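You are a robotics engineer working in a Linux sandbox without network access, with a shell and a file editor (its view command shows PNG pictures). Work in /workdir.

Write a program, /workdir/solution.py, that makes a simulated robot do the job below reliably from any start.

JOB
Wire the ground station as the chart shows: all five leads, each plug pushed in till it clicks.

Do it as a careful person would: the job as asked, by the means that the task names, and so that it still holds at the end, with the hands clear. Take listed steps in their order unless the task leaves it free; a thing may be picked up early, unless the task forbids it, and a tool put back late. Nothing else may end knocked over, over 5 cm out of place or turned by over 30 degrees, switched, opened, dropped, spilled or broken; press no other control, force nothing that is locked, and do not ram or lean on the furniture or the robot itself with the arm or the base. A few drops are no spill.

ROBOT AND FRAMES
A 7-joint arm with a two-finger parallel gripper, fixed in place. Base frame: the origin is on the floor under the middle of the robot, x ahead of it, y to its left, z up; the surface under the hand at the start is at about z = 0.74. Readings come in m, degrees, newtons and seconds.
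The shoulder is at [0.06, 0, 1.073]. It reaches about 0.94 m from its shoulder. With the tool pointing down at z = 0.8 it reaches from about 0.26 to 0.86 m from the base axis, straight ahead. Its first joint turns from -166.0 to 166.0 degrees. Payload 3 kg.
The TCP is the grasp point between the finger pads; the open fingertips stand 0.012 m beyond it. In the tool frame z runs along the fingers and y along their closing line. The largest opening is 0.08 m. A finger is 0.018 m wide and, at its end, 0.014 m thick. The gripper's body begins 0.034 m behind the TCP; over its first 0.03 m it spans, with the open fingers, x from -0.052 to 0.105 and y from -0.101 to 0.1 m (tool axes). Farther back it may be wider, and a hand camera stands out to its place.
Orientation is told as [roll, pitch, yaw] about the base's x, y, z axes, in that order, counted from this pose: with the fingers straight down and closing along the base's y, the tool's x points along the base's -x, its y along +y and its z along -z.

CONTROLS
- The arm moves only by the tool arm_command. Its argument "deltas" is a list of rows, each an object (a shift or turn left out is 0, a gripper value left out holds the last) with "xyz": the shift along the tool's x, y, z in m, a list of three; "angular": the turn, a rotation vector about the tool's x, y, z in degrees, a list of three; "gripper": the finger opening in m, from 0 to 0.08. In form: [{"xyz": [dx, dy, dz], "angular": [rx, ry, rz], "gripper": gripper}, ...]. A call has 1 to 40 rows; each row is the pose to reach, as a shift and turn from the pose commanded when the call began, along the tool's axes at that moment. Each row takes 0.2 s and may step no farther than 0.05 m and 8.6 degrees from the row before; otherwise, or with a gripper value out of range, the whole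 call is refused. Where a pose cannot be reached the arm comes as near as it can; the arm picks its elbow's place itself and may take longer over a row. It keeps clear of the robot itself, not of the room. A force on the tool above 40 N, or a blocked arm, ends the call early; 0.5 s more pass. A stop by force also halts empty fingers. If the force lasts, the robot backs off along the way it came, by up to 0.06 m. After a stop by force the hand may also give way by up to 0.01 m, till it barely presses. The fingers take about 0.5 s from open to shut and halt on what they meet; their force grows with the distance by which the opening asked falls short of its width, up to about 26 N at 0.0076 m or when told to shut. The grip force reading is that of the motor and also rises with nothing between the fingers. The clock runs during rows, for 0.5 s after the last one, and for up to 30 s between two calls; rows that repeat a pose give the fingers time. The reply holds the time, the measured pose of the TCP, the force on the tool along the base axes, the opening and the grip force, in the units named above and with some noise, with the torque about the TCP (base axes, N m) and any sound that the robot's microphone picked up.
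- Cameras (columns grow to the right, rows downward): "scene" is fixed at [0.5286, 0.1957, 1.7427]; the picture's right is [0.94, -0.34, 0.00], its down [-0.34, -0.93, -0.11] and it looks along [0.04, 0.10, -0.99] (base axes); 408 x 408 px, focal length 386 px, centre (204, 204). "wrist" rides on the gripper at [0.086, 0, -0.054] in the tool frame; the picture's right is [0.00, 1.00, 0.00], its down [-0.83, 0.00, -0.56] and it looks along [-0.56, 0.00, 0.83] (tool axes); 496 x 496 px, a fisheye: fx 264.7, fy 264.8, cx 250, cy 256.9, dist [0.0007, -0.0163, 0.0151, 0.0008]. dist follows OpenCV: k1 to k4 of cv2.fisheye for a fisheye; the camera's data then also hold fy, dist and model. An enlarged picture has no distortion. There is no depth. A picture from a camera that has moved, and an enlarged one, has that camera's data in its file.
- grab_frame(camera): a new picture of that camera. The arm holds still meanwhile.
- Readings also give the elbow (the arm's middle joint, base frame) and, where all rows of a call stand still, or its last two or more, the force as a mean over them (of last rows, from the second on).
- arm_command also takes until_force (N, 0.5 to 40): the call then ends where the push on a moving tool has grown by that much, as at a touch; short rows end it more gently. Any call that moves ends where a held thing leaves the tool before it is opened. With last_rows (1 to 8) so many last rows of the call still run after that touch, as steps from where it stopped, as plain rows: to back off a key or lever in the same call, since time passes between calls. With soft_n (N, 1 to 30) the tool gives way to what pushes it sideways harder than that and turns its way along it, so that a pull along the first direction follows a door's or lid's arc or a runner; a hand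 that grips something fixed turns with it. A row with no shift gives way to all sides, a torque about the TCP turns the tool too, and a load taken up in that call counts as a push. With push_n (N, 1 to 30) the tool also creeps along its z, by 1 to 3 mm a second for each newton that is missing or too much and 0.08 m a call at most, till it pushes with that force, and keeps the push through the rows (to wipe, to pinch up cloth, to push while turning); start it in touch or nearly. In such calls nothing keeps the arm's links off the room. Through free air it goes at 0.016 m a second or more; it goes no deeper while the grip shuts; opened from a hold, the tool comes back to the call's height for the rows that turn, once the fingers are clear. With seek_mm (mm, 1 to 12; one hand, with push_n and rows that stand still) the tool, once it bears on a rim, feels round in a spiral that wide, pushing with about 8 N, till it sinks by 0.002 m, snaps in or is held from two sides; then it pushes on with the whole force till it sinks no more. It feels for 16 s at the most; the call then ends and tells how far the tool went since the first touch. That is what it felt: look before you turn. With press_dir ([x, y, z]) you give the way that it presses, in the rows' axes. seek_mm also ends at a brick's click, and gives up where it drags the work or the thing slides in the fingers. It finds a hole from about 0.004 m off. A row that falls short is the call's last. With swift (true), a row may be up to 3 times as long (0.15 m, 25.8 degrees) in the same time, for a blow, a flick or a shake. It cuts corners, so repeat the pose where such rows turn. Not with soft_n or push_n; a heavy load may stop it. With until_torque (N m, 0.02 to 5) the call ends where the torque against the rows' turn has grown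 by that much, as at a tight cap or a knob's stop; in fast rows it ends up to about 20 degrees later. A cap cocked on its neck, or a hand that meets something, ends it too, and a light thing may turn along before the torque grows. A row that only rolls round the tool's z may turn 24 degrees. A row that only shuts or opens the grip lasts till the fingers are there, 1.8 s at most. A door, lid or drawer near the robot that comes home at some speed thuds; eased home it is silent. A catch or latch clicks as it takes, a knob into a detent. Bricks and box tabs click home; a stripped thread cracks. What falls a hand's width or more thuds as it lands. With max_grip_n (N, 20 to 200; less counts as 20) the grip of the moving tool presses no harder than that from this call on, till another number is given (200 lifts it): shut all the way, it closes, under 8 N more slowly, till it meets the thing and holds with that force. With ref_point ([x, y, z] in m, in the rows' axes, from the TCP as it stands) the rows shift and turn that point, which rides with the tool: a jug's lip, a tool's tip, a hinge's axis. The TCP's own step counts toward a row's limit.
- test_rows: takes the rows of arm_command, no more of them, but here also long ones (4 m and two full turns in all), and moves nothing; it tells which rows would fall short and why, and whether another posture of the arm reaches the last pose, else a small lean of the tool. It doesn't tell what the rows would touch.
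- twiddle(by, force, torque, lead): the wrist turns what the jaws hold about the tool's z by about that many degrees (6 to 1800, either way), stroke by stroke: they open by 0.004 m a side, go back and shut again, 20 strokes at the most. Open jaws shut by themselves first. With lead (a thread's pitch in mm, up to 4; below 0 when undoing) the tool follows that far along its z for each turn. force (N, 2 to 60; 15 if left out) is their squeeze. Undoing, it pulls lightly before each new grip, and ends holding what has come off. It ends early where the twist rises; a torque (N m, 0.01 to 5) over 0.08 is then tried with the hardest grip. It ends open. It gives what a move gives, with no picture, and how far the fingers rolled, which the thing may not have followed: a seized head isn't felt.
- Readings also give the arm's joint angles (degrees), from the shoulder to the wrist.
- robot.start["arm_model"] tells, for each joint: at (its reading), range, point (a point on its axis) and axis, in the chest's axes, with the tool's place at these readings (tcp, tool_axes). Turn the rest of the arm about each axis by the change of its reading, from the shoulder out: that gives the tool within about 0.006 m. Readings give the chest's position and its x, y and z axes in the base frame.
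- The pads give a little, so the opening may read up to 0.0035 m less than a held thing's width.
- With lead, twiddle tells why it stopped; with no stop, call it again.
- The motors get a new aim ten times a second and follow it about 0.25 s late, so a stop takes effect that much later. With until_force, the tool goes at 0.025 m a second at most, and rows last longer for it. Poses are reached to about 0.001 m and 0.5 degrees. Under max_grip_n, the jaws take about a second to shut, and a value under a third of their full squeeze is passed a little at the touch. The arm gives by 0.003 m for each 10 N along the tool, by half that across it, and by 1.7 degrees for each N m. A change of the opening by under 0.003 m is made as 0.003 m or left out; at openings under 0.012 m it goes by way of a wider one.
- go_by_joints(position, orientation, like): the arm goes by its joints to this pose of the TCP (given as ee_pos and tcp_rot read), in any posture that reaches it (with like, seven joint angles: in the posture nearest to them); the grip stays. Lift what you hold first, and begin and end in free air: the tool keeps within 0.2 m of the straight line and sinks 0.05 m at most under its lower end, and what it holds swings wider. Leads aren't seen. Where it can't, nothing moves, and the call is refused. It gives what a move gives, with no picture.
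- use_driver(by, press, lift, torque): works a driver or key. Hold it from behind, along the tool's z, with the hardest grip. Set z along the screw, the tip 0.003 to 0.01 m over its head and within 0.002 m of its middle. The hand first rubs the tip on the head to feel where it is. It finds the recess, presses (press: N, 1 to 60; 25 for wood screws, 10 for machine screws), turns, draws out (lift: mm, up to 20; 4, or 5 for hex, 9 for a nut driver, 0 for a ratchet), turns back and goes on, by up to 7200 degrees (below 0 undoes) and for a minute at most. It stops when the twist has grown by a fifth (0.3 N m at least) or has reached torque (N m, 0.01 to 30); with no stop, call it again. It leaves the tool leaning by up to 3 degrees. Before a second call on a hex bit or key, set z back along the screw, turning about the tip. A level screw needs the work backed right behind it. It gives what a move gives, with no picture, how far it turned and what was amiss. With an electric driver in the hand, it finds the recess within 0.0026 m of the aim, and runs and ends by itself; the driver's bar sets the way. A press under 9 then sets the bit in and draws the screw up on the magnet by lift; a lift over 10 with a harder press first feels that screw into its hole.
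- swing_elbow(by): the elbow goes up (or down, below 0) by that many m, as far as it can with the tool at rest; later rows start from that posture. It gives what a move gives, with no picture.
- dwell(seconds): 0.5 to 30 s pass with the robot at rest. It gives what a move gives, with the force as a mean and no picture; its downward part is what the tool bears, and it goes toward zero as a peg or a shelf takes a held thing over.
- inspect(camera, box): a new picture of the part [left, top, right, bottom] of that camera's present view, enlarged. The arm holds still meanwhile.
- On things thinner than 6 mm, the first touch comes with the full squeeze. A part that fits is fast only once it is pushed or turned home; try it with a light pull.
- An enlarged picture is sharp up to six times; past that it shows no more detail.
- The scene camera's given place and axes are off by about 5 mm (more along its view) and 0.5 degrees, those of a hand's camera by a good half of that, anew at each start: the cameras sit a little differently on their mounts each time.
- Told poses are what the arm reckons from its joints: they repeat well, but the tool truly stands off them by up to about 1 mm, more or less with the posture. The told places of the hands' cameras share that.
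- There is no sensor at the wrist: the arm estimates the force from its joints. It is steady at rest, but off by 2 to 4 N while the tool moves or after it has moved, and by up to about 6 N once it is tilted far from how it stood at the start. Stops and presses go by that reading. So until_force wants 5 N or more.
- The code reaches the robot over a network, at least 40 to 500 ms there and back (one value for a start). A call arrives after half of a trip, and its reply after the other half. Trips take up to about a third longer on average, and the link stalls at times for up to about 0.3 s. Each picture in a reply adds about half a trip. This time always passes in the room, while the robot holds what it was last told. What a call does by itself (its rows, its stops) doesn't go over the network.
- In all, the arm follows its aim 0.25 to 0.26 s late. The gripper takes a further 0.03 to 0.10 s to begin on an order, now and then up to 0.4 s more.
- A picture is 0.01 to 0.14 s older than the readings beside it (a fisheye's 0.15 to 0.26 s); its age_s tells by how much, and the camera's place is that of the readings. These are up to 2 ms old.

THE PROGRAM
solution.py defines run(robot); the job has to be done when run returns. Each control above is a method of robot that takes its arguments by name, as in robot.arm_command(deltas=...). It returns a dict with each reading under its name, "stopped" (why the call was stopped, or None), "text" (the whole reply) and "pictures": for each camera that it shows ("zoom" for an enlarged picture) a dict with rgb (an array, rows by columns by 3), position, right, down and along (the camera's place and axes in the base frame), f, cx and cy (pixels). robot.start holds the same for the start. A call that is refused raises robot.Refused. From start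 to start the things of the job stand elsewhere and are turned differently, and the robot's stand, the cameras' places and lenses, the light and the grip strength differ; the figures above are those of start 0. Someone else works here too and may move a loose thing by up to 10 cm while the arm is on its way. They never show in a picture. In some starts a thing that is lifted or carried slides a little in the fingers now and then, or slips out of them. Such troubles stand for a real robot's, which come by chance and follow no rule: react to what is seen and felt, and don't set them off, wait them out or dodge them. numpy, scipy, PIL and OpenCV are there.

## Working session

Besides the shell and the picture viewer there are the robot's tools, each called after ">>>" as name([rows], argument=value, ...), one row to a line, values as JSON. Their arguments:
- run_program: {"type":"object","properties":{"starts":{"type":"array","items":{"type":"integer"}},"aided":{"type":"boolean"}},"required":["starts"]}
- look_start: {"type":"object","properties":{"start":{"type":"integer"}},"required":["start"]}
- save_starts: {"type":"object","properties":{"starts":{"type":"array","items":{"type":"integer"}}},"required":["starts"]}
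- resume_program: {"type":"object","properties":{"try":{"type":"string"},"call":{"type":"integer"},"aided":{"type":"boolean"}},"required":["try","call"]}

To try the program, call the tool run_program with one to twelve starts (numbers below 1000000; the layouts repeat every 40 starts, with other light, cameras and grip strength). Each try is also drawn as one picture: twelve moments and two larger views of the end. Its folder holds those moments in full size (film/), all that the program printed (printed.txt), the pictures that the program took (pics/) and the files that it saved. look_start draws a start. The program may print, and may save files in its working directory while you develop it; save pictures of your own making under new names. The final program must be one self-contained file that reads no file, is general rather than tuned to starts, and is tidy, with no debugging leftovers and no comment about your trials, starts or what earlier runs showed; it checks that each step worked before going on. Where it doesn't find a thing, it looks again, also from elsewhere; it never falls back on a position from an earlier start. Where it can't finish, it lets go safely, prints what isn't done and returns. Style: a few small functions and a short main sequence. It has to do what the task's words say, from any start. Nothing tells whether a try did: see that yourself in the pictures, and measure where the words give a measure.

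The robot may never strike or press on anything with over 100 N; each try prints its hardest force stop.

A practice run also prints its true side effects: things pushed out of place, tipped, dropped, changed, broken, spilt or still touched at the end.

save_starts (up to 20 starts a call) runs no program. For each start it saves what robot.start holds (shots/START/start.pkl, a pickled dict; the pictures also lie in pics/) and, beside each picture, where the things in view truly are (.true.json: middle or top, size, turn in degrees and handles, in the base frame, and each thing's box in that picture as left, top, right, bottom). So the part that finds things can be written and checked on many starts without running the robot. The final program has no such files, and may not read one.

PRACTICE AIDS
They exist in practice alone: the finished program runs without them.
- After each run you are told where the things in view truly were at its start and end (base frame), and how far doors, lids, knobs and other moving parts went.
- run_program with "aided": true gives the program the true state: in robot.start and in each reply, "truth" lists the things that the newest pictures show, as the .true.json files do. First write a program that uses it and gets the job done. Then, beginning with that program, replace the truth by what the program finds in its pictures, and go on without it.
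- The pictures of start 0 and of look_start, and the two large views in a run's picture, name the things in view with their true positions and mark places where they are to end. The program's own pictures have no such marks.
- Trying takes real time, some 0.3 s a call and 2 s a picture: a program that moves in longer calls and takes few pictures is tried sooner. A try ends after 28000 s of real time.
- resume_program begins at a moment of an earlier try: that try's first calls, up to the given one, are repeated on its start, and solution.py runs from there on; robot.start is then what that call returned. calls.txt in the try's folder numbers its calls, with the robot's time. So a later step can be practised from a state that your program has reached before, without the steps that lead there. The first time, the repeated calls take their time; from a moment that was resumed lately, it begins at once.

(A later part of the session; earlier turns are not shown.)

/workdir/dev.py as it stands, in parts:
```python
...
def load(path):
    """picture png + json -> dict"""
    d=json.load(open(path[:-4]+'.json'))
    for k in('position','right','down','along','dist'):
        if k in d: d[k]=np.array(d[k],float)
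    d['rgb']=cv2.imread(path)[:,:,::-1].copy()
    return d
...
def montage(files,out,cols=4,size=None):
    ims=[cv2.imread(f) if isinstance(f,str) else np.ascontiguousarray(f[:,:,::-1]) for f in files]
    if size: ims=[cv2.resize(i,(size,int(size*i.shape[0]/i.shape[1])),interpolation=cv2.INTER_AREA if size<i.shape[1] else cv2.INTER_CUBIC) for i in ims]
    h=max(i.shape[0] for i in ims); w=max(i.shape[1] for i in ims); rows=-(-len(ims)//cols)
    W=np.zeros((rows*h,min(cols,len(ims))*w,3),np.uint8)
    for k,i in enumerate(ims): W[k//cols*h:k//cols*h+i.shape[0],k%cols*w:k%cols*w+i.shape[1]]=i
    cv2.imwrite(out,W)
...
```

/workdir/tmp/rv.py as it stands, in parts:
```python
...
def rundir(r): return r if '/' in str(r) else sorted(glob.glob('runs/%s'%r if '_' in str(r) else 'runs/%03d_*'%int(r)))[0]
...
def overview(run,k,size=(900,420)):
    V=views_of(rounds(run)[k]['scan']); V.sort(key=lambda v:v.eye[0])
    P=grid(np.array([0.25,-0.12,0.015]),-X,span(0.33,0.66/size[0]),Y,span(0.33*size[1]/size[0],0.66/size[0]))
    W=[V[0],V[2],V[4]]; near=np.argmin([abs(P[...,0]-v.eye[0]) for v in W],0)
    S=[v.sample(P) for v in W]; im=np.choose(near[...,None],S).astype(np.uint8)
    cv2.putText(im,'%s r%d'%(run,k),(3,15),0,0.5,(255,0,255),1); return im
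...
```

```bash
cd /workdir && cat tmp/last.py | head -40; cat tmp/rv.py; cat src/dbg.py src/dbg2.py src/quiet.py; ls runs/066_start270 | head -20; ls runs/066_start270/pics | wc -l
```

```text
# montage of the last run's close-up pictures
import sys,glob,json,os,numpy as np,cv2
from dev import *
d=sorted(glob.glob('runs/*'))[-1] if len(sys.argv)<2 or sys.argv[1]=='-' else glob.glob('runs/'+sys.argv[1]+'*')[0]
L=[l for l in runlog(d) if l['tag'] not in ('scan','survey','sight_fingers')]
S=int(sys.argv[2]) if len(sys.argv)>2 else 200
ims=[]
for l in L:
    im=cv2.resize(load(l['file'])['rgb'],(S,S),interpolation=cv2.INTER_AREA); cv2.putText(im,'%d %s'%(l['n'],l['tag'][:8]),(3,14),0,0.45,(255,0,255),1); ims.append(im)
montage(ims,'tmp/m.png',1600//S); print(d,len(ims))
from dev import *
import sys,time
g=lib('a_head','b_arm','c_station','d_survey','e_leads','f_plan'); globals().update({k:v for k,v in g.items() if k not in('project',)})
def rundir(r): return r if '/' in str(r) else sorted(glob.glob('runs/%s'%r if '_' in str(r) else 'runs/%03d_*'%int(r)))[0]
def views_of(ls): return [LeadView(View(load(l['file']),l['frame'],l['mount'])) for l in ls]
def rounds(d):
    L=runlog(rundir(d)); out=[]; prev=None
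    for l in L:
        if l['tag']=='scan':
            if prev!='scan' or len(out[-1]['scan'])==6: out.append(dict(scan=[],other=[]))
            out[-1]['scan'].append(l)
        elif out: out[-1]['other'].append(l)
        prev=l['tag']
    return out
def outline(v,p,colour=(255,0,255),im=None,n=2):
    im=v.picture['rgb'].copy() if im is None else im
    cs,_=cv2.findContours(silhouette(v,plug_parts(p.kind)[:n],p.pose),cv2.RETR_EXTERNAL,cv2.CHAIN_APPROX_NONE); cv2.drawContours(im,cs,-1,colour,1); return im
def crop(v,im,c,half,size=300):
    u=v.project(np.array(c)); r=half*v.picture['f']/np.linalg.norm(c-v.eye)
    M=np.array([[size/2/r,0,size/2-u[0]*size/2/r],[0,size/2/r,size/2-u[1]*size/2/r]])
    return cv2.warpAffine(im,M,(size,size),flags=cv2.INTER_CUBIC)

def show(run,ks,out='tmp/m.png',half=0.07,cols=6,size=300,at=None):
    d=rundir(run); R=rounds(d); S=pickle.load(open(d+'/scenes.pkl','rb')); ims=[]
    for k in ks:
        sc=S[k]; V=views_of(R[k]['scan'])
        c=np.array(at) if at is not None else sc['grasp'][0][:3,3]*(1,1,0.4)
        W=sorted(V,key=lambda v:abs(v.eye[0]-c[0]))[:2]
        quads=[]
        if 'grasp' in sc:
            tool,entry,op=sc['grasp']
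            quads=[(apply(t,[(x*9*MM,s*(op/2+y),12*MM) for x,y in((-1,0),(1,0),(1,14*MM),(-1,14*MM))]),col) for t,col in((entry,(0,160,0)),(tool,(0,255,255))) for s in(-1,1)]
        for v in W:
            im=crop(v,v.picture['rgb'],c,half,size); u=v.project(c); r=half*v.picture['f']/np.linalg.norm(c-v.eye)
            for q,col in quads: cv2.polylines(im,[np.int32((v.project(q)-u)*size/2/r+size/2)],True,col,1)
            cv2.putText(im,'r%d'%k,(3,15),0,0.5,(255,0,255),1); ims.append(im)
        im=np.full((size,size,3),60,np.uint8); px=lambda p:np.int32((np.asarray(p)[...,:2]-c[:2])*(-1,1)*size/2/half+size/2)
        PAL=dict(yellow=(255,255,0),red=(255,0,0),white=(255,255,255),blue=(0,80,255),black=(0,255,0))
        for i in np.argsort(sc['points'][:,2]):
            p=sc['points'][i]; cv2.circle(im,tuple(px(p).tolist()),2,(np.array(PAL[sc['colours'][i]])*(0.35+0.65*min(p[2]/0.036,1))).tolist(),-1)
        for q,col in quads: cv2.polylines(im,[px(q)],True,col,1)
        for colr,kd,P,s in sc['plugs']:
            w,l=kd[1]/2,kd[3]/2; cv2.polylines(im,[px(apply(P,[(-w,-l,0),(w,-l,0),(w,l,0),(0,l+kd[4],0),(-w,l,0)]))],True,(255,0,255),1)
        ims.append(im)
    montage(ims,out,cols)
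def overview(run,k,size=(900,420)):
    V=views_of(rounds(run)[k]['scan']); V.sort(key=lambda v:v.eye[0])
    P=grid(np.array([0.25,-0.12,0.015]),-X,span(0.33,0.66/size[0]),Y,span(0.33*size[1]/size[0],0.66/size[0]))
    W=[V[0],V[2],V[4]]; near=np.argmin([abs(P[...,0]-v.eye[0]) for v in W],0)
    S=[v.sample(P) for v in W]; im=np.choose(near[...,None],S).astype(np.uint8)
    cv2.putText(im,'%s r%d'%(run,k),(3,15),0,0.5,(255,0,255),1); return im
if __name__=='__main__':
    if sys.argv[1]=='o': montage([overview(sys.argv[2],int(k)) for k in sys.argv[3:]],'tmp/m.png',2)
    else: show(sys.argv[1],[int(k) for k in sys.argv[2:]])

# ---- development only
import pickle, time
LOG=[]; _look=Arm.look; _send=Arm.send; _adjust=adjust; _sight=sight_sockets
def _truth(arm,T):
    out=[]
    for t in T or []:
        if 'plug' in t['name']:
            yaw=np.degrees(np.arctan2(arm.frame[1,0],arm.frame[0,0]))
            out.append(dict(colour=t['name'].split()[0],c=apply(np.linalg.inv(arm.frame),t['centre']),heading=(t['yaw']-yaw+180)%360-180,tilt=t['tilt'],size=t['size']))
    return out
class Spy:
    def __init__(s,robot): s._r=robot; s.start=robot.start; s.Refused=robot.Refused; s.n=0; s.truth=None; s.arm=None
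    def __getattr__(s,name):
        def call(**kw):
            r=getattr(s._r,name)(**kw); s.n+=1
            if r.get('pictures'): s.truth=r.get('truth')
            return r
        return call
def look(arm,points):
    import sys
    v=_look(arm,points)
    LOG.append(dict(n=arm.robot.n,tag=sys._getframe(1).f_code.co_name,frame=arm.frame.copy(),mount=arm.mount.copy(),tool=arm.measured,gap=arm.gap,truth=_truth(arm,arm.robot.truth),note=dict(NOTE)))
    return v
NOTE={}
Arm.look=look
HEARD=[]
def send(arm,path,grip=None,**o):
    ok=_send(arm,path,grip,**o)
    for l in arm.reading['text'].splitlines():
        if l.startswith('heard') and l!='heard: snap': ROUND.append('<%s@%d>'%(l[7:],arm.robot.n))
    st=arm.reading['stopped']
    if st and 'as much as was asked' not in st: print('   !! call',arm.robot.n,st[:150],arm.reading['wrist_force'])
    elif 'out of reach' in arm.reading['text']: print('   !! reach',arm.robot.n,[l for l in arm.reading['text'].splitlines() if 'out of reach' in l][0][44:])
    elif ok and np.linalg.norm(arm.measured[:3,3]-path[-1][:3,3])>0.009: print('   !! short',arm.robot.n,arm.measured[:3,3]-path[-1][:3,3])
    return ok
Arm.send=send
def adjust(arm,s):
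    e=_adjust(arm,s); NOTE['cal']=(len(s),e); SIGHT[:]=[(p,t,{k:v for k,v in pic.items() if k!='rgb'},px) for p,t,pic,px in s]; return e
SIGHT=[]
def dump():
    pickle.dump(LOG,open('log.pkl','wb')); pickle.dump(SIGHT,open('sight.pkl','wb'))
np.set_printoptions(suppress=True,precision=4,legacy='1.25')

# ---- development only
ROUND=[]; SCENES=[]
def report(**k): ROUND.append(' '.join('%s %.2f'%(a[:3],b) if abs(b)<1.2 else '%s %.1f'%(a[:3],b) for a,b in k.items()))
def _wrap(name,after):
    f=globals()[name]
    def g(*a,**k):
        r=f(*a,**k); after(r,*a); return r
    globals()[name]=g
def _scene(r,views,bare):
    NOTE['round']=NOTE.get('round',-1)+1; SCENES.append(dict(points=r.points.astype(np.float32),colours=r.colours,plugs=[(p.colour,tuple(p.kind),p.pose,p.score) for p in r.plugs],outs=list(r.outs.values()),n=LOG[-1]['n']))
_wrap('make_out',_scene)
def _choose(r,arm,scene,tried):
    g,s=r
    if g is None: print('   nothing to take; plugs',[(p.colour,(p.pose[:3,3]*1e3).round(),round(p.score,2)) for p in scene.plugs]); return
    p=g.plug; d=apply(np.linalg.inv(p.pose),g.tool[:3,3])*1e3; e=(g.entry-g.tool)[:3,3]*1e3
    SCENES[-1]['grasp']=(g.tool,g.entry,g.opening)
    ROUND.append('%d %s (%d,%d,%.0f) h%d s%.2f c%.1f%s'%(SOCKETS.index(s),p.colour[:3],*p.pose[:3,3]*1e3,yaw_of(p.pose),p.score,g.cost,' CABLE' if g.by_cable else '')+(' p%d'%round(pitch_of(p.pose)) if abs(pitch_of(p.pose))>3 else '')+' a%d'%round(d[1])+(' m%d'%round(heading_of(g.tool)-yaw_of(p.pose)) if abs(heading_of(g.tool)-yaw_of(p.pose))>1 else '')+(' l%d'%round(lean_of(g.tool)) if lean_of(g.tool)>1 else '')+(' z%.0f'%(g.tool[2,3]*1e3) if g.tool[2,3]>0.015 else '')+(' e(%d,%d,%d)'%tuple(e) if e.any() else ''))
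_wrap('choose',_choose)
_wrap('take',lambda r,arm,sc,g: ROUND.append('| dz %.1f F%.0f gap %.1f%s |'%((arm.measured-g.tool)[2,3]*1e3,arm.reading['wrist_force'][2],(arm.gap-(CABLE if g.by_cable else g.plug.kind.width))*1e3,'' if r else ' MISS')))
_wrap('parking',lambda r,arm,sc,p,t,n,d: ROUND.append('park (%d,%d)'%tuple(apply(r@np.linalg.inv(t),p.pose[:3,3])[:2]*1e3)))
def _done(r,arm,*a):
    LINES.append(('r%d n%d '%(NOTE['round'],SCENES[-1]['n'])+' '.join(ROUND)+(' OK' if r else ' --'),r and not any(x[0]=='<' for x in ROUND) and sum(x.startswith('dep') for x in ROUND)<=1 and sum(x.startswith('pus') for x in ROUND)==1)); ROUND.clear()
    if VERBOSE or not LINES[-1][1]: print(LINES[-1][0])
LINES=[]
_wrap('plug_in',_done); _wrap('push_again',lambda r,arm,s,anew:(ROUND.insert(0,('AGAIN' if anew else 'PRESS')+' %d out %.1f'%(SOCKETS.index(s),SCENES[-1]['outs'][SOCKETS.index(s)]*1e3)),_done(r,arm)))
_run=run
def run(robot):
    robot=Spy(robot); t0=time.time()
    try: _run(robot)
    finally:
        dump(); pickle.dump(SCENES,open('scenes.pkl','wb')); open('lines.txt','w').write('\n'.join(l for l,_ in LINES))
        print('rounds',len(LINES),'cal %d %.2f'%(NOTE['cal'][0],NOTE['cal'][1]*1e3),'outs',np.round(np.array(SCENES[-1]['outs'])*1e3,1).tolist() if SCENES else '','real',round(time.time()-t0))

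_check=held_alone
def held_alone(arm,plug):
    NOTE['plug']=(plug.colour,tuple(plug.kind),plug.pose); r=_check(arm,plug); LOG[-1]['tag']='check_hold'; return r
VERBOSE=False
calls.txt
film
film.png
lines.txt
log.pkl
pics
printed.txt
scenes.pkl
sight.pkl
solution.py
516
```

```bash
cd /workdir && cut -c1-230 runs/066_start270/lines.txt | head -14
```

```text
r0 n38 3 whi (208,-60,5) h-16 s1.20 c0.2 a-3 | dz 0.2 F1 gap -1.0 | own 0.80 oth 0.00 sag 0.00 pus -0.48 OK
r1 n65 6 whi (251,-73,5) h-19 s1.13 c0.2 a-3 | dz 0.3 F0 gap -0.7 | own 0.85 oth 0.00 sag 0.00 pus 1.6 OK
r2 n97 1 red (117,-79,5) h19 s1.20 c0.2 a-3 | dz 0.4 F2 gap -1.5 | own 0.84 oth 0.00 sag 0.00 dep -6.6 pus -0.23 OK
r3 n129 5 red (185,-55,6) h0 s1.22 c0.2 p-4 a-3 | dz 0.4 F0 gap -1.3 | own 0.88 oth 0.00 sag 0.00 dep -7.0 pus 1.6 OK
r4 n160 8 blu (375,-95,6) h35 s1.10 c0.2 a-3 | dz 0.2 F1 gap -1.0 | own 0.98 oth 0.01 sag 0.00 pus -0.55 OK
r5 n193 4 blu (300,-90,7) h27 s0.93 c1.4 p4 a-7 | dz 0.2 F0 gap -1.0 | bac 15.2 own 0.97 oth 0.00 sag 0.00 pus -0.46 OK
r6 n224 9 bla (455,-141,4) h-61 s1.29 c0.2 a-3 | dz 0.0 F1 gap -1.5 | own 0.92 oth 0.01 sag 0.00 dep -6.5 pus 0.21 OK
r7 n258 7 bla (426,-68,7) h-56 s0.90 c11.5 CABLE p-14 a-71 m-32 z23 e(-25,0,0) | dz 0.2 F0 gap -4.0 MISS | --
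r8 n278 7 bla (422,-54,8) h-39 s0.58 c11.2 CABLE p-22 a-42 l3 z26 e(-16,-19,0) | dz 1.1 F0 gap -0.3 | park (450,-59) <pop@284> --
r9 n298 8 blu (428,-28,7) h-6 s0.98 c9.0 CABLE p7 a-81 m-44 | dz 3.2 F8 gap -1.0 | park (379,-59) lif 1.00 --
r10 n323 8 blu (391,-63,6) h-18 s0.96 c4.6 p4 a0 m32 | dz 0.6 F1 gap -0.7 | own 0.97 oth 0.00 sag 0.00 pus -9.4 OK
r11 n352 0 yel (79,-151,4) h2 s1.25 c2.1 a-3 e(0,-13,4) | dz 0.2 F0 gap -1.5 | bac 15.8 own 0.73 oth 0.00 sag 0.00 dep -8.4 pus -1.4 OK
r12 n387 2 yel (127,-137,6) h-71 s1.26 c0.2 a-3 | dz 0.2 F0 gap -1.5 | own 0.65 oth 0.00 sag 0.00 dep -8.7 pus -1.7 OK
r13 n420 7 bla (365,-133,-1) h-165 s0.63 c8.9 p-16 a-7 m350 e(1,-13,4) fla 16.0 gap 9.2 f 6.2 fla 16.6 gap 9.2 f 3.1 fla 14.7 gap 9.0 f 26.3 | dz 3.2 F11 gap -8.5 MISS | --
```

```bash
cd /workdir && ./py tmp/rv.py o 066_start270 0 6 7 9 13 28 31 33
```

```text
(no output)
```

View /workdir/tmp/m.png

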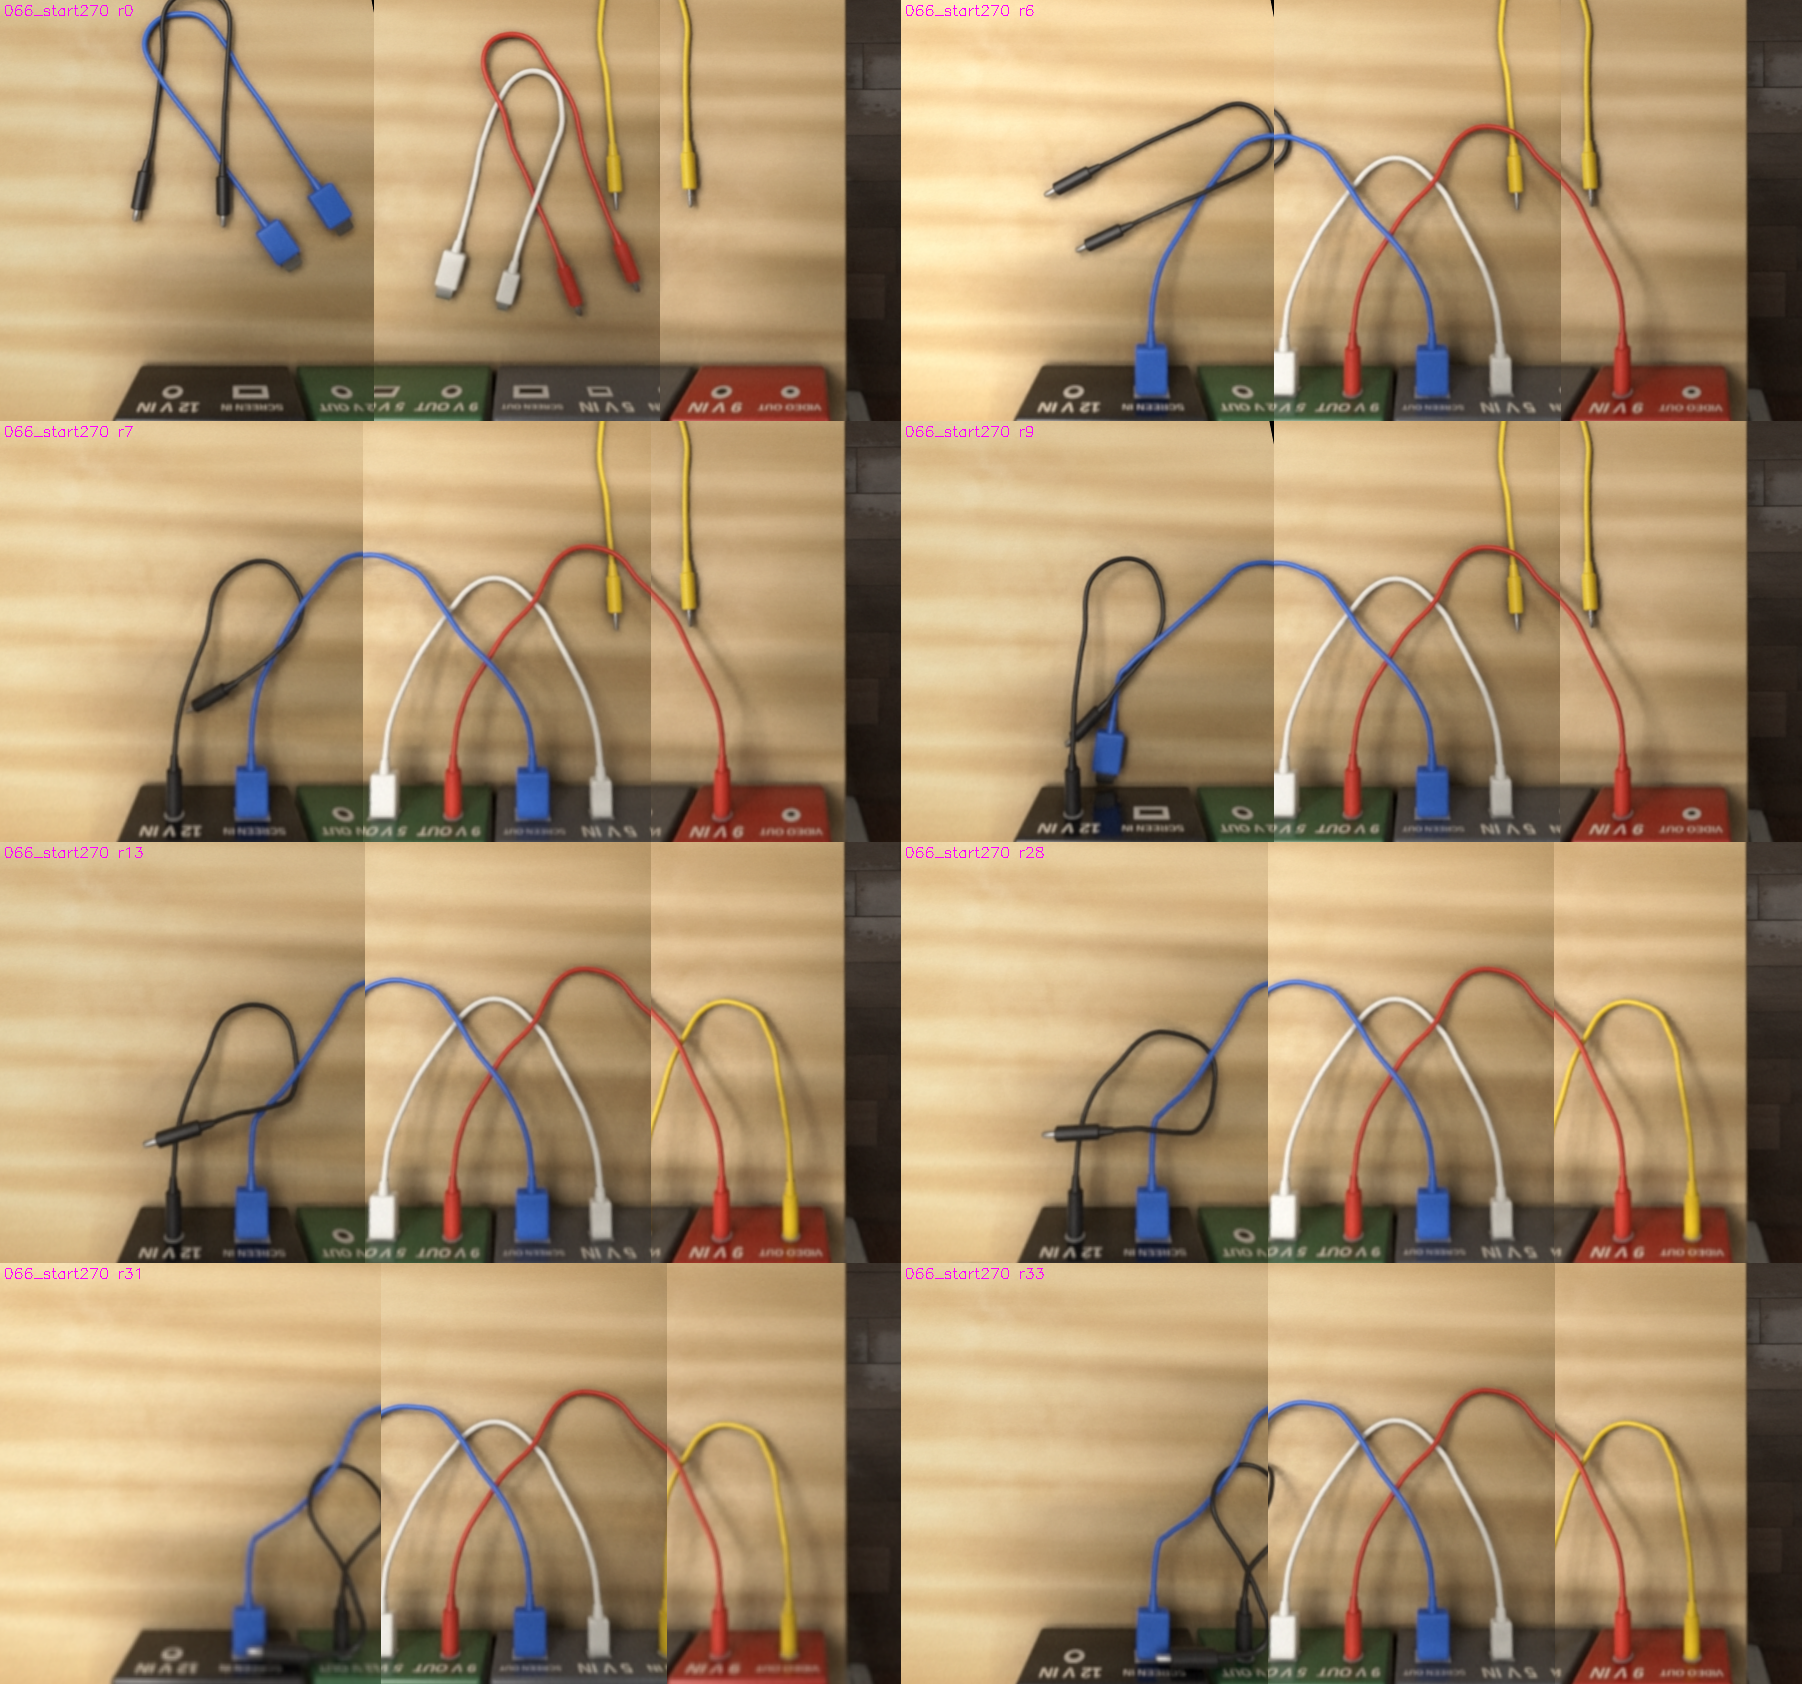

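```bash
cd /workdir && grep -n 'report(' src/[a-g]_*.py; sed -E 's/sag 0.00 //g' runs/066_start307/lines.txt | cut -c1-190 | sed -n 5,60p
```

```text
src/g_act.py:55:        report(flat=arm.measured[2, 3] / MM, gap=arm.gap / MM, f=arm.reading['wrist_force'][2])
src/g_act.py:86:    report(sine=move[2, 0], along=move[1, 3] / MM, gap=arm.gap / MM)
src/g_act.py:104:    report(roll=side, gap=arm.gap / MM, z=arm.measured[2, 3] / MM)
src/g_act.py:154:        report(back=far / MM)
src/g_act.py:166:    report(own=own, other=max(shares.values()))
src/g_act.py:176:    report(sag=np.nansum(own.min(1)) * step / MM)
src/g_act.py:183:    report(pushed=(arm.measured - home)[1, 3] / MM)
src/g_act.py:197:        report(depth=(arm.measured - home)[1, 3] / MM)
src/g_act.py:235:        report(lift=1)
r4 n171 1 red (136,-76,7) h-29 s1.16 c0.2 p-6 a-4 | dz 0.7 F2 gap -1.1 | own 0.85 oth 0.00 dep -7.4 pus -1.4 dep -6.7 pus 0.37 OK
r5 n215 5 red (151,-104,5) h-55 s1.25 c0.2 a-3 | dz 0.4 F2 gap -1.4 | own 0.82 oth 0.00 dep -6.9 pus -2.5 OK
r6 n248 3 whi (215,-61,4) h-3 s1.17 c2.2 a-3 e(-15,0,11) | dz -0.2 F1 gap -0.8 | own 0.88 oth 0.00 sag 0.25 pus 1.3 OK
r7 n280 6 whi (258,-63,5) h-29 s1.02 c4.4 a-7 l6 e(7,-28,12) | dz 0.4 F2 gap -0.9 | own 0.87 oth 0.00 pus 1.6 OK
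r8 n311 4 blu (296,-71,6) h18 s0.75 c6.0 CABLE p6 a-39 m4 | dz -0.0 F4 gap -1.7 | park (300,-119) --
r9 n334 4 blu (275,-107,5) h36 s1.00 c2.9 a-3 e(29,-4,13) | dz 0.3 F2 gap -1.0 | bac 23.6 own 0.93 oth 0.02 pus -0.60 OK
r10 n364 8 blu (302,-38,8) h34 s0.74 c8.0 CABLE p-9 a-81 m-8 z23 | dz -0.3 F1 gap -0.6 | park (309,-79) --
r11 n387 8 blu (300,-39,8) h37 s0.72 c7.6 CABLE p-9 a-81 m-12 z20 | dz 0.4 F2 gap -0.9 | park (369,-89) --
r12 n410 8 blu (305,-40,8) h39 s0.80 c9.7 CABLE p-10 a-52 m-4 z23 e(14,-21,0) | dz 0.3 F1 gap -0.1 | park (299,-109) --
r13 n431 8 blu (303,-26,10) h30 s0.69 c8.9 CABLE p-12 a-52 m-4 z26 e(11,-23,0) | dz 0.1 F1 gap -0.4 | park (290,-119) --
r14 n454 8 blu (309,-23,10) h26 s0.68 c7.3 CABLE p-16 a-72 m8 z29 | dz 0.4 F1 gap -0.9 | park (370,-69) --
r15 n477 8 blu (313,-26,10) h25 s0.75 c12.9 CABLE p-16 a-119 m-76 e(-10,-8,5) | dz 0.2 F0 gap -1.7 | park (330,-99) --
r16 n500 8 blu (335,-94,11) h37 s0.88 c8.0 CABLE a-86 m-36 | dz 0.1 F4 gap -1.7 | park (320,-119) --
r17 n521 8 blu (340,-117,10) h49 s0.88 c6.8 a-3 m-10 z17 e(8,-10,0) | dz 0.9 F2 gap -10.1 MISS | --
r18 n543 8 blu (329,-104,8) h50 s0.94 c7.5 p-8 a-4 e(19,-16,4) | dz 0.0 F2 gap -16.6 MISS | --
r19 n565 8 blu (313,-83,9) h43 s0.92 c3.7 a-3 l6 e(0,-29,17) | dz 10.7 F3 gap 6.6 MISS | --
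r20 n587 8 blu (321,-70,7) h33 s0.86 c4.4 a0 m-10 e(11,-27,15) | dz 10.5 F3 gap 9.4 MISS | --
r21 n609 8 blu (303,-67,7) h40 s0.91 c6.6 p-4 a-1 m-10 l10 e(-7,-28,14) | dz 10.2 F4 gap 9.4 MISS | --
r22 n631 8 blu (301,-53,7) h32 s0.86 c7.8 a-7 m-20 e(6,-29,14) | dz 3.7 F1 gap -16.6 MISS | --
r23 n654 8 blu (286,-43,8) h31 s0.74 c9.6 CABLE p-6 a-129 m-20 | dz 0.0 F4 gap -1.9 | park (319,-89) <pop@661> --
r24 n675 4 blu (208,-49,16) h40 s0.81 c8.9 CABLE p-18 a-42 m4 z32 | dz 0.1 F1 gap -1.7 | park (240,-170) lif 1.00 --
r25 n700 4 blu (224,-162,5) h47 s1.01 c0.7 a-3 | dz 0.4 F1 gap -1.0 | bac 20.1 own 0.93 oth 0.01 pus -0.89 OK
r26 n730 8 blu (298,-82,7) h49 s0.90 c8.5 p-4 a-8 m-10 z17 e(16,-20,0) | dz 0.5 F2 gap -18.1 MISS | --
r27 n752 8 blu (282,-63,7) h50 s0.85 c10.0 CABLE p-3 a-123 m-48 | dz 0.2 F1 gap -1.9 | park (380,-99) <pop@759> --
r28 n774 8 blu (351,-104,6) h-1 s0.72 c3.8 a-3 | dz 3.2 F7 gap -0.7 | own 1.00 oth 0.00 pus -8.1 pus -8.9 pus -4.9 pus -8.6 pus -8.6 pus -9.7 pus -4.5 park (360,-89) --
r29 n870 8 blu (357,-88,6) h0 s0.89 c1.2 p8 a1 m-10 | dz 3.0 F8 gap -0.7 | own 1.00 oth 0.00 pus -8.6 pus -9.1 pus -8.9 pus -9.6 pus -9.1 pus -9.5 pus -7.5 park (389,-89) --
r30 n966 8 blu (388,-88,7) h-12 s1.00 c0.7 p8 a-2 | dz -0.0 F1 gap -0.7 | own 0.99 oth 0.00 pus -7.2 pus -8.0 pus -3.3 pus -8.3 pus -8.2 pus -8.7 pus -1.7 park (459,-139) --
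r31 n1063 8 blu (473,-127,10) h-29 s0.84 c6.4 p-20 a-2 z17 e(6,12,0) fla 12.7 gap 20.8 f 12.6 | dz -4.3 F2 gap -0.7 | own 0.92 oth 0.01 pus -5.3 pus -3.3 pus -6.9 pus -6.5 pus -4.1 pus -5.9 
r32 n1162 4 blu (220,-108,9) h89 s0.96 c4.0 p-12 a-2 z17 fla 16.0 gap 20.8 f 6.9 fla 15.2 gap 20.8 f 22.1 fla 15.2 gap 20.8 f 22.0 | dz -1.0 F8 gap -1.0 | bac 20.9 park (160,-109) --
r33 n1205 <pop, pop@1182> 3 whi (69,-83,4) h55 s1.04 c4.2 p4 a-6 m-10 l6 e(-11,-11,11) | dz 0.8 F3 gap -1.0 | own 0.81 oth 0.00 pus -2.0 OK
r34 n1238 5 red (209,-69,6) h-50 s0.92 c7.4 a-3 m20 l3 z18 e(-13,-22,0) | dz 0.8 F2 gap -9.4 MISS | --
r35 n1260 5 red (216,-36,4) h-15 s1.08 c2.3 a-3 m10 l6 | dz 0.2 F2 gap -1.1 | own 0.52 oth 0.37 park (229,-59) --
r36 n1282 5 red (229,-58,5) h-15 s1.13 c1.0 a0 l3 | dz 0.2 F2 gap -1.4 | own 0.60 oth 0.33 park (269,-59) --
r37 n1303 5 red (267,-55,4) h-40 s0.91 c6.3 a-3 m32 e(-9,12,13) | dz 0.8 F2 gap -1.1 | own 0.94 oth 0.00 dep -5.4 pus -7.1 OK
r38 n1334 8 blu (450,-123,8) h-43 s0.84 c5.4 p-14 a-2 m-10 z17 fla 12.5 gap 20.8 f 11.5 | dz -4.4 F2 gap -1.0 | own 0.94 oth 0.02 pus -0.83 OK
r39 n1368 4 blu (155,-112,8) h98 s0.86 c13.8 CABLE a-41 m20 | dz 3.1 F9 gap -0.6 | park (220,-169) --
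r40 n1390 4 blu (160,-118,8) h104 s0.84 c15.5 a-7 m20 z17 e(21,14,0) | dz 0.5 F3 gap -16.8 MISS | --
r41 n1410 4 blu (142,-124,7) h101 s0.78 c6.6 CABLE a-41 m-4 | dz 0.4 F3 gap -0.9 | park (169,-109) --
r42 n1432 4 blu (149,-116,6) h87 s0.90 c10.6 p-6 a-4 m20 z17 e(24,7,0) | dz 0.8 F5 gap -1.0 | bac 20.3 own 0.98 oth 0.00 pus -8.8 OK
r44 n1476 PRESS 1 out 0.5 pus 1.5 OK
r44 n1476 PRESS 9 out 1.2 pus 0.53 OK
r44 n1476 PRESS 5 out 1.1 pus 1.4 OK
r44 n1476 PRESS 7 out 2.3 pus 2.2 OK
r44 n1476 PRESS 6 out 2.7 pus 2.0 OK
```

```bash
cd /workdir && cat > tmp/t_lost.py <<'E'
from rv import *
import sys
run=sys.argv[1]; col=sys.argv[2]
d=rundir(run); S=pickle.load(open(d+'/scenes.pkl','rb')); ims=[]
for k in map(int,sys.argv[3:]):
    sc=S[k]; P=sc['points'][sc['colours']==col]
    im=np.full((330,800,3),40,np.uint8)
    px=lambda p:np.int32(np.c_[(0.62-p[...,0])*1200,(p[...,1]+0.25)*1200])
    for p in sc['points'][sc['colours']!=col]: cv2.circle(im,tuple(px(p[None])[0].tolist()),1,(80,80,80),-1)
    for p in P[np.argsort(P[:,2])]:
        c=cv2.applyColorMap(np.uint8([[min(p[2]/0.048,1)*255]]),cv2.COLORMAP_JET)[0,0][::-1].tolist()
        cv2.circle(im,tuple(px(p[None])[0].tolist()),1,c,-1)
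    cv2.putText(im,'r%d'%k,(3,15),0,0.5,(255,0,255),1); ims.append(im)
montage(ims,'tmp/m.png',2)
E
./py tmp/t_lost.py 066_start270 black 13 20 31 33
```

```text
(no output)
```

View /workdir/tmp/m.png

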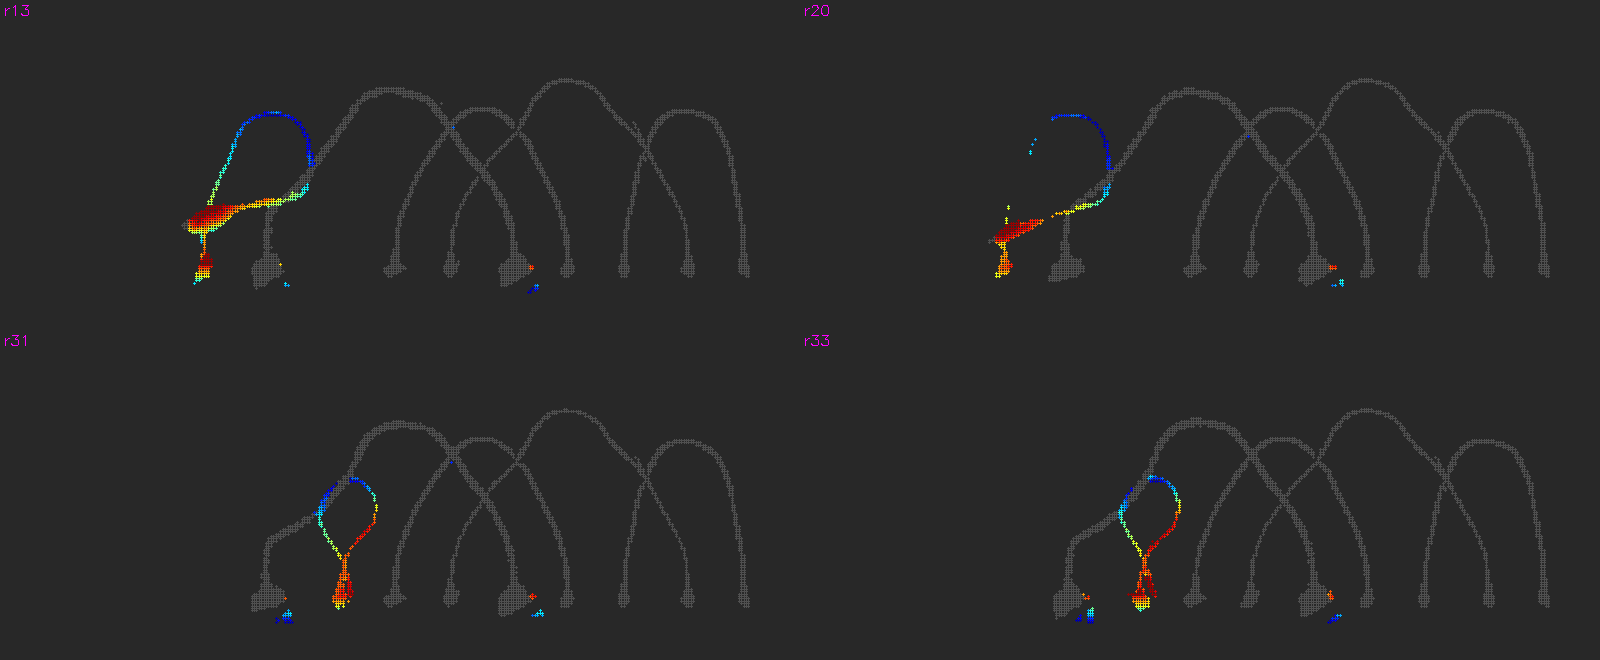

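```bash
cd /workdir && sed -E 's/sag 0.00 //g' runs/066_start308/lines.txt | cut -c1-150 | sed -n 1,25p; cat > tmp/t_ov.py <<'E'
from rv import *
ims=[overview(r,int(k),(600,280)) for r,k in (a.split(':') for a in sys.argv[1:])]
montage(ims,'tmp/m.png',3)
E
./py tmp/t_ov.py 066_start307:0 066_start307:8 066_start307:9 066_start307:10 066_start307:17 066_start307:28 066_start308:0 066_start308:6 066_start308:10 066_start308:14 066_start308:20 066_start308:30
```

```text
r0 n38 8 blu (368,-61,5) h14 s1.06 c0.4 a-3 l3 | dz -0.1 F3 gap -1.0 | own 0.97 oth 0.00 pus -0.39 OK
r1 n71 4 blu (312,-55,6) h13 s0.95 c0.2 a-3 | dz 0.3 F0 gap -1.0 | own 0.94 oth 0.00 pus -0.17 OK
r2 n100 9 bla (450,-107,5) h-45 s1.15 c1.8 a-3 l10 | dz 0.4 F1 gap -1.4 | own 0.61 oth 0.13 park (460,-119) --
r3 n122 9 bla (459,-119,3) h-45 s1.29 c1.8 a-3 l10 | dz 0.1 F2 gap -1.4 | own 0.57 oth 0.11 park (439,-139) --
r4 n146 1 red (102,-55,5) h0 s1.28 c0.2 a-3 | dz 0.1 F1 gap -1.4 | own 0.88 oth 0.00 dep -6.4 pus 0.58 OK
r5 n180 5 red (152,-45,6) h-2 s1.24 c0.8 p4 a-2 l6 | dz 0.5 F1 gap -1.4 | own 0.90 oth 0.00 dep -6.5 pus -0.32 OK
r6 n214 0 yel (35,-124,5) h0 s1.29 c0.2 a-3 | dz -0.5 F2 gap -1.5 | own 0.68 oth 0.00 dep -8.0 pus -0.22 OK
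r7 n248 2 yel (96,-107,6) h-55 s1.24 c1.5 a-3 | dz 0.2 F-1 gap -1.5 | own 0.56 oth 0.12 park (99,-89) --
r8 n272 2 yel (101,-88,5) h-45 s1.26 c0.2 a-3 | dz 0.5 F2 gap -1.5 | own 0.77 oth 0.00 dep -8.9 pus -0.16 OK
r9 n304 3 whi (135,-134,4) h2 s1.23 c0.2 p-3 a-3 | dz 0.4 F1 gap -0.8 | own 0.68 oth 0.00 pus 0.24 OK
r10 n337 6 whi (249,-155,6) h-73 s1.10 c1.6 p4 a-6 m10 | dz 0.6 F1 gap -0.7 | bac 22.8 own 0.00 oth 0.00 park (230,-179) --
r11 n360 6 whi (241,-176,6) h-73 s1.19 c0.2 a-3 | dz 0.1 F0 gap -0.7 | own 0.00 oth 0.00 park (230,-199) --
r12 n384 6 whi (236,-196,7) h-80 s1.23 c0.2 p5 a-2 | dz -0.0 F2 gap -0.7 | bac 19.4 own 0.40 oth 0.00 sag 1.15 pus 2.6 OK
r13 n417 9 bla (448,-133,4) h-48 s1.26 c1.8 a-3 l10 | dz 0.3 F2 gap -1.4 | own 0.65 oth 0.11 park (440,-170) --
r14 n441 9 bla (451,-163,5) h-52 s1.24 c1.8 p6 a-2 l10 | dz -0.5 F0 gap -1.4 | own 0.53 oth 0.03 sag 2.1 dep -6.6 pus 1.2 OK
r15 n475 7 bla (416,-72,7) h-53 s0.97 c11.0 p-12 a-1 m32 e(27,11,15) | dz 10.1 F4 gap 19.3 MISS | --
r16 n494 7 bla (400,-66,6) h-48 s1.01 c12.1 p-6 a-4 m20 l6 e(26,-14,13) | dz 10.3 F1 gap 13.4 MISS | --
r17 n514 7 bla (373,-38,6) h-28 s0.65 c11.7 CABLE p-8 a-61 m-8 z17 e(-8,-11,1) | dz -0.5 F2 gap 0.1 | park (410,-99) --
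r18 n537 7 bla (381,-52,7) h-36 s0.83 c7.9 p-4 a-7 m20 l3 e(14,-26,14) | dz -0.1 F1 gap -11.0 MISS | <pop@547> --
r19 n559 7 bla (363,-19,4) h-23 s1.07 c8.1 a-6 m20 l10 e(-15,1,12) | dz -0.1 F3 gap -1.4 | own 0.93 oth 0.03 sag 1.6 dep -3.8 pus 2.2 OK
r21 n605 AGAIN 8 out 5.6 --
r22 n625 8 blu (395,-17,11) h-65 s0.89 c8.7 CABLE p-7 a-80 m36 z41 | dz 0.2 F2 gap -0.7 | park (395,-47) --
r24 n660 AGAIN 8 out 5.3 --
r25 n682 8 blu (398,-23,12) h-49 s0.85 c9.5 CABLE p-18 a-59 m-20 l3 z53 | dz -0.2 F2 gap -4.0 MISS | --
r26 n703 8 blu (399,-24,13) h-41 s0.74 c8.0 CABLE p-24 a-82 m20 z38 | dz -0.6 F1 gap 0.1 | park (369,-89) --
```

View /workdir/tmp/m.png

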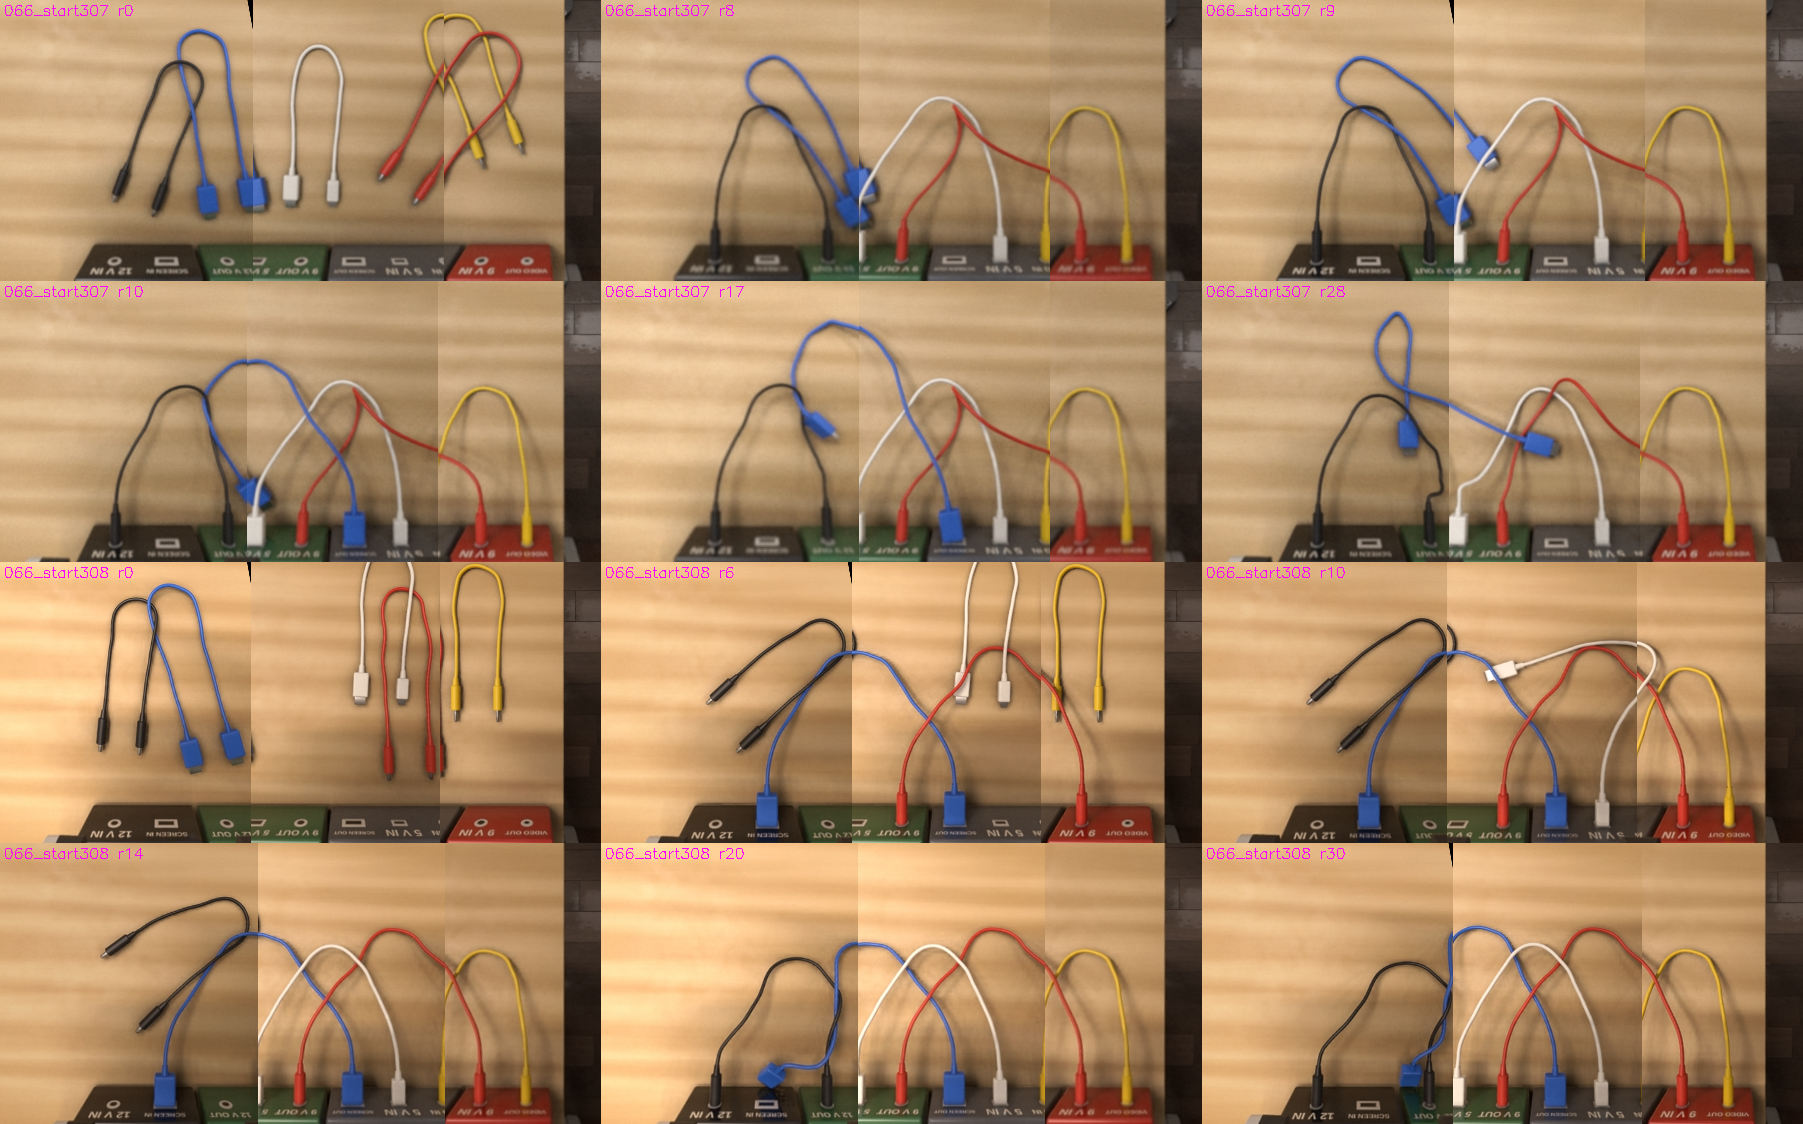

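```bash
cd /workdir && cat > tmp/t_ord.py <<'E'
import glob,re,collections
T=collections.defaultdict(list)
for f in sorted(glob.glob('runs/*/lines.txt')):
    m=re.match(r'runs/(\d+)_start(\d+)',f)
    if not m: continue
    L=open(f).read().splitlines()
    if not L or not L[0].startswith('r0 n3'): continue
    seq=[];n=0;pops=0
    for l in L:
        q=re.search(r' (\d) (yel|red|whi|blu|bla) \(',l)
        if not q: continue
        if q[2] in('blu','bla'):
            n+=1; pops+=l.count('pop')
            if l.endswith('OK') and q[1] not in seq: seq.append(q[1])
    ok='10 of 10' in open(f.replace('lines.txt','printed.txt')).read()
    T[int(m[2])%40].append('%s:%s/%d%s%s'%(m[1][1:],''.join(seq),n-4,'p%d'%pops if pops else '','' if ok else 'F'))
for k in sorted(T): print(k,' '.join(T[k]))
E
python3 tmp/t_ord.py
```

```text
0 36:9748/1 41:9784/1 42:8497/1
1 22:4897/0 43:4897/0 60:8497/1
2 23:9784/1 43:4897/2 60:8497/0
3 23:4897/1 43:8497/1 60:8479/4
4 23:8497/1 43:4897/1 60:8497/1
5 19:9/0F 20:9487/6F 21:9487/2 36:4897/3 43:9748/1
6 24:4897/0 43:4897/0
7 24:8497/1 25:8497/1 43:8497/1
8 22:4897/2 23:9478/3 43:4897/1
9 24:4897/3 36:9784/2 43:8497/0 66:8497/8 66:8497/8p1
10 24:4897/3 25:8497/0 41:8497/0 43:8497/0
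11 24:8497/1 43:4897/0
12 24:4897/1 43:4897/1
13 24:9748/0F 25:9748/2 36:9748/0 41:9748/2 42:9748/1 60:9748/0
14 24:4897/0 44:4897/0
15 22:9784/0 41:9748/1 44:4897/1
16 24:4897/2 44:9748/0
17 24:4897/1 44:4897/0 64:4897/0
18 25:4897/1 41:4897/1 44:4897/1 64:8497/1
19 25:9748/0 36:9748/0 41:9748/8F 42:8497/1 60:8497/1 66:8497/1
20 25:4897/1 44:9748/0 64:9748/0
21 25:4897/1 36:4897/1 44:4897/1 64:9748/0
22 25:4897/0 41:4897/0 44:4897/1 64:4897/0 66:4897/0
23 25:4897/1 41:8497/2 44:8497/1 64:8497/1
24 25:9748/2F 33:8497/2 36:8497/0 42:4897/0 60:8497/1 64:8497/0 66:8497/0p1
25 33:4897/1 44:4897/1 64:9487/1
26 33:9748/1 44:9784/3p1 64:9784/3
27 33:9748/8p1 36:9748/13p2 41:9748/8 42:9748/8p1 60:9748/6p1 66:9748/28p2
28 33:4897/2p1 44:4897/16p1 60:4897/2 64:8497/11p3 66:8497/26p7 66:8497/3
29 33:9784/2 64:9784/2
30 22:8497/1 64:8497/47p3F 66:8497/16p2F 66:8497/0
31 33:8497/1 36:8497/1 41:8497/1 42:9748/0 51:9748/0 60:9748/0 66:9748/0
32 33:9748/7p1 36:9748/1 42:9478/2 60:9748/2 66:9748/1
33 22:4897/1F 23:9748/2
34 33:4897/0 41:4897/0 51:4897/1 60:4897/0
35 33:9784/0
36 33:4897/3 42:8497/2
37 21:9874/0
38 33:9478/2
39 22:4897/9p2F 23:4897/1 41:4897/3
```

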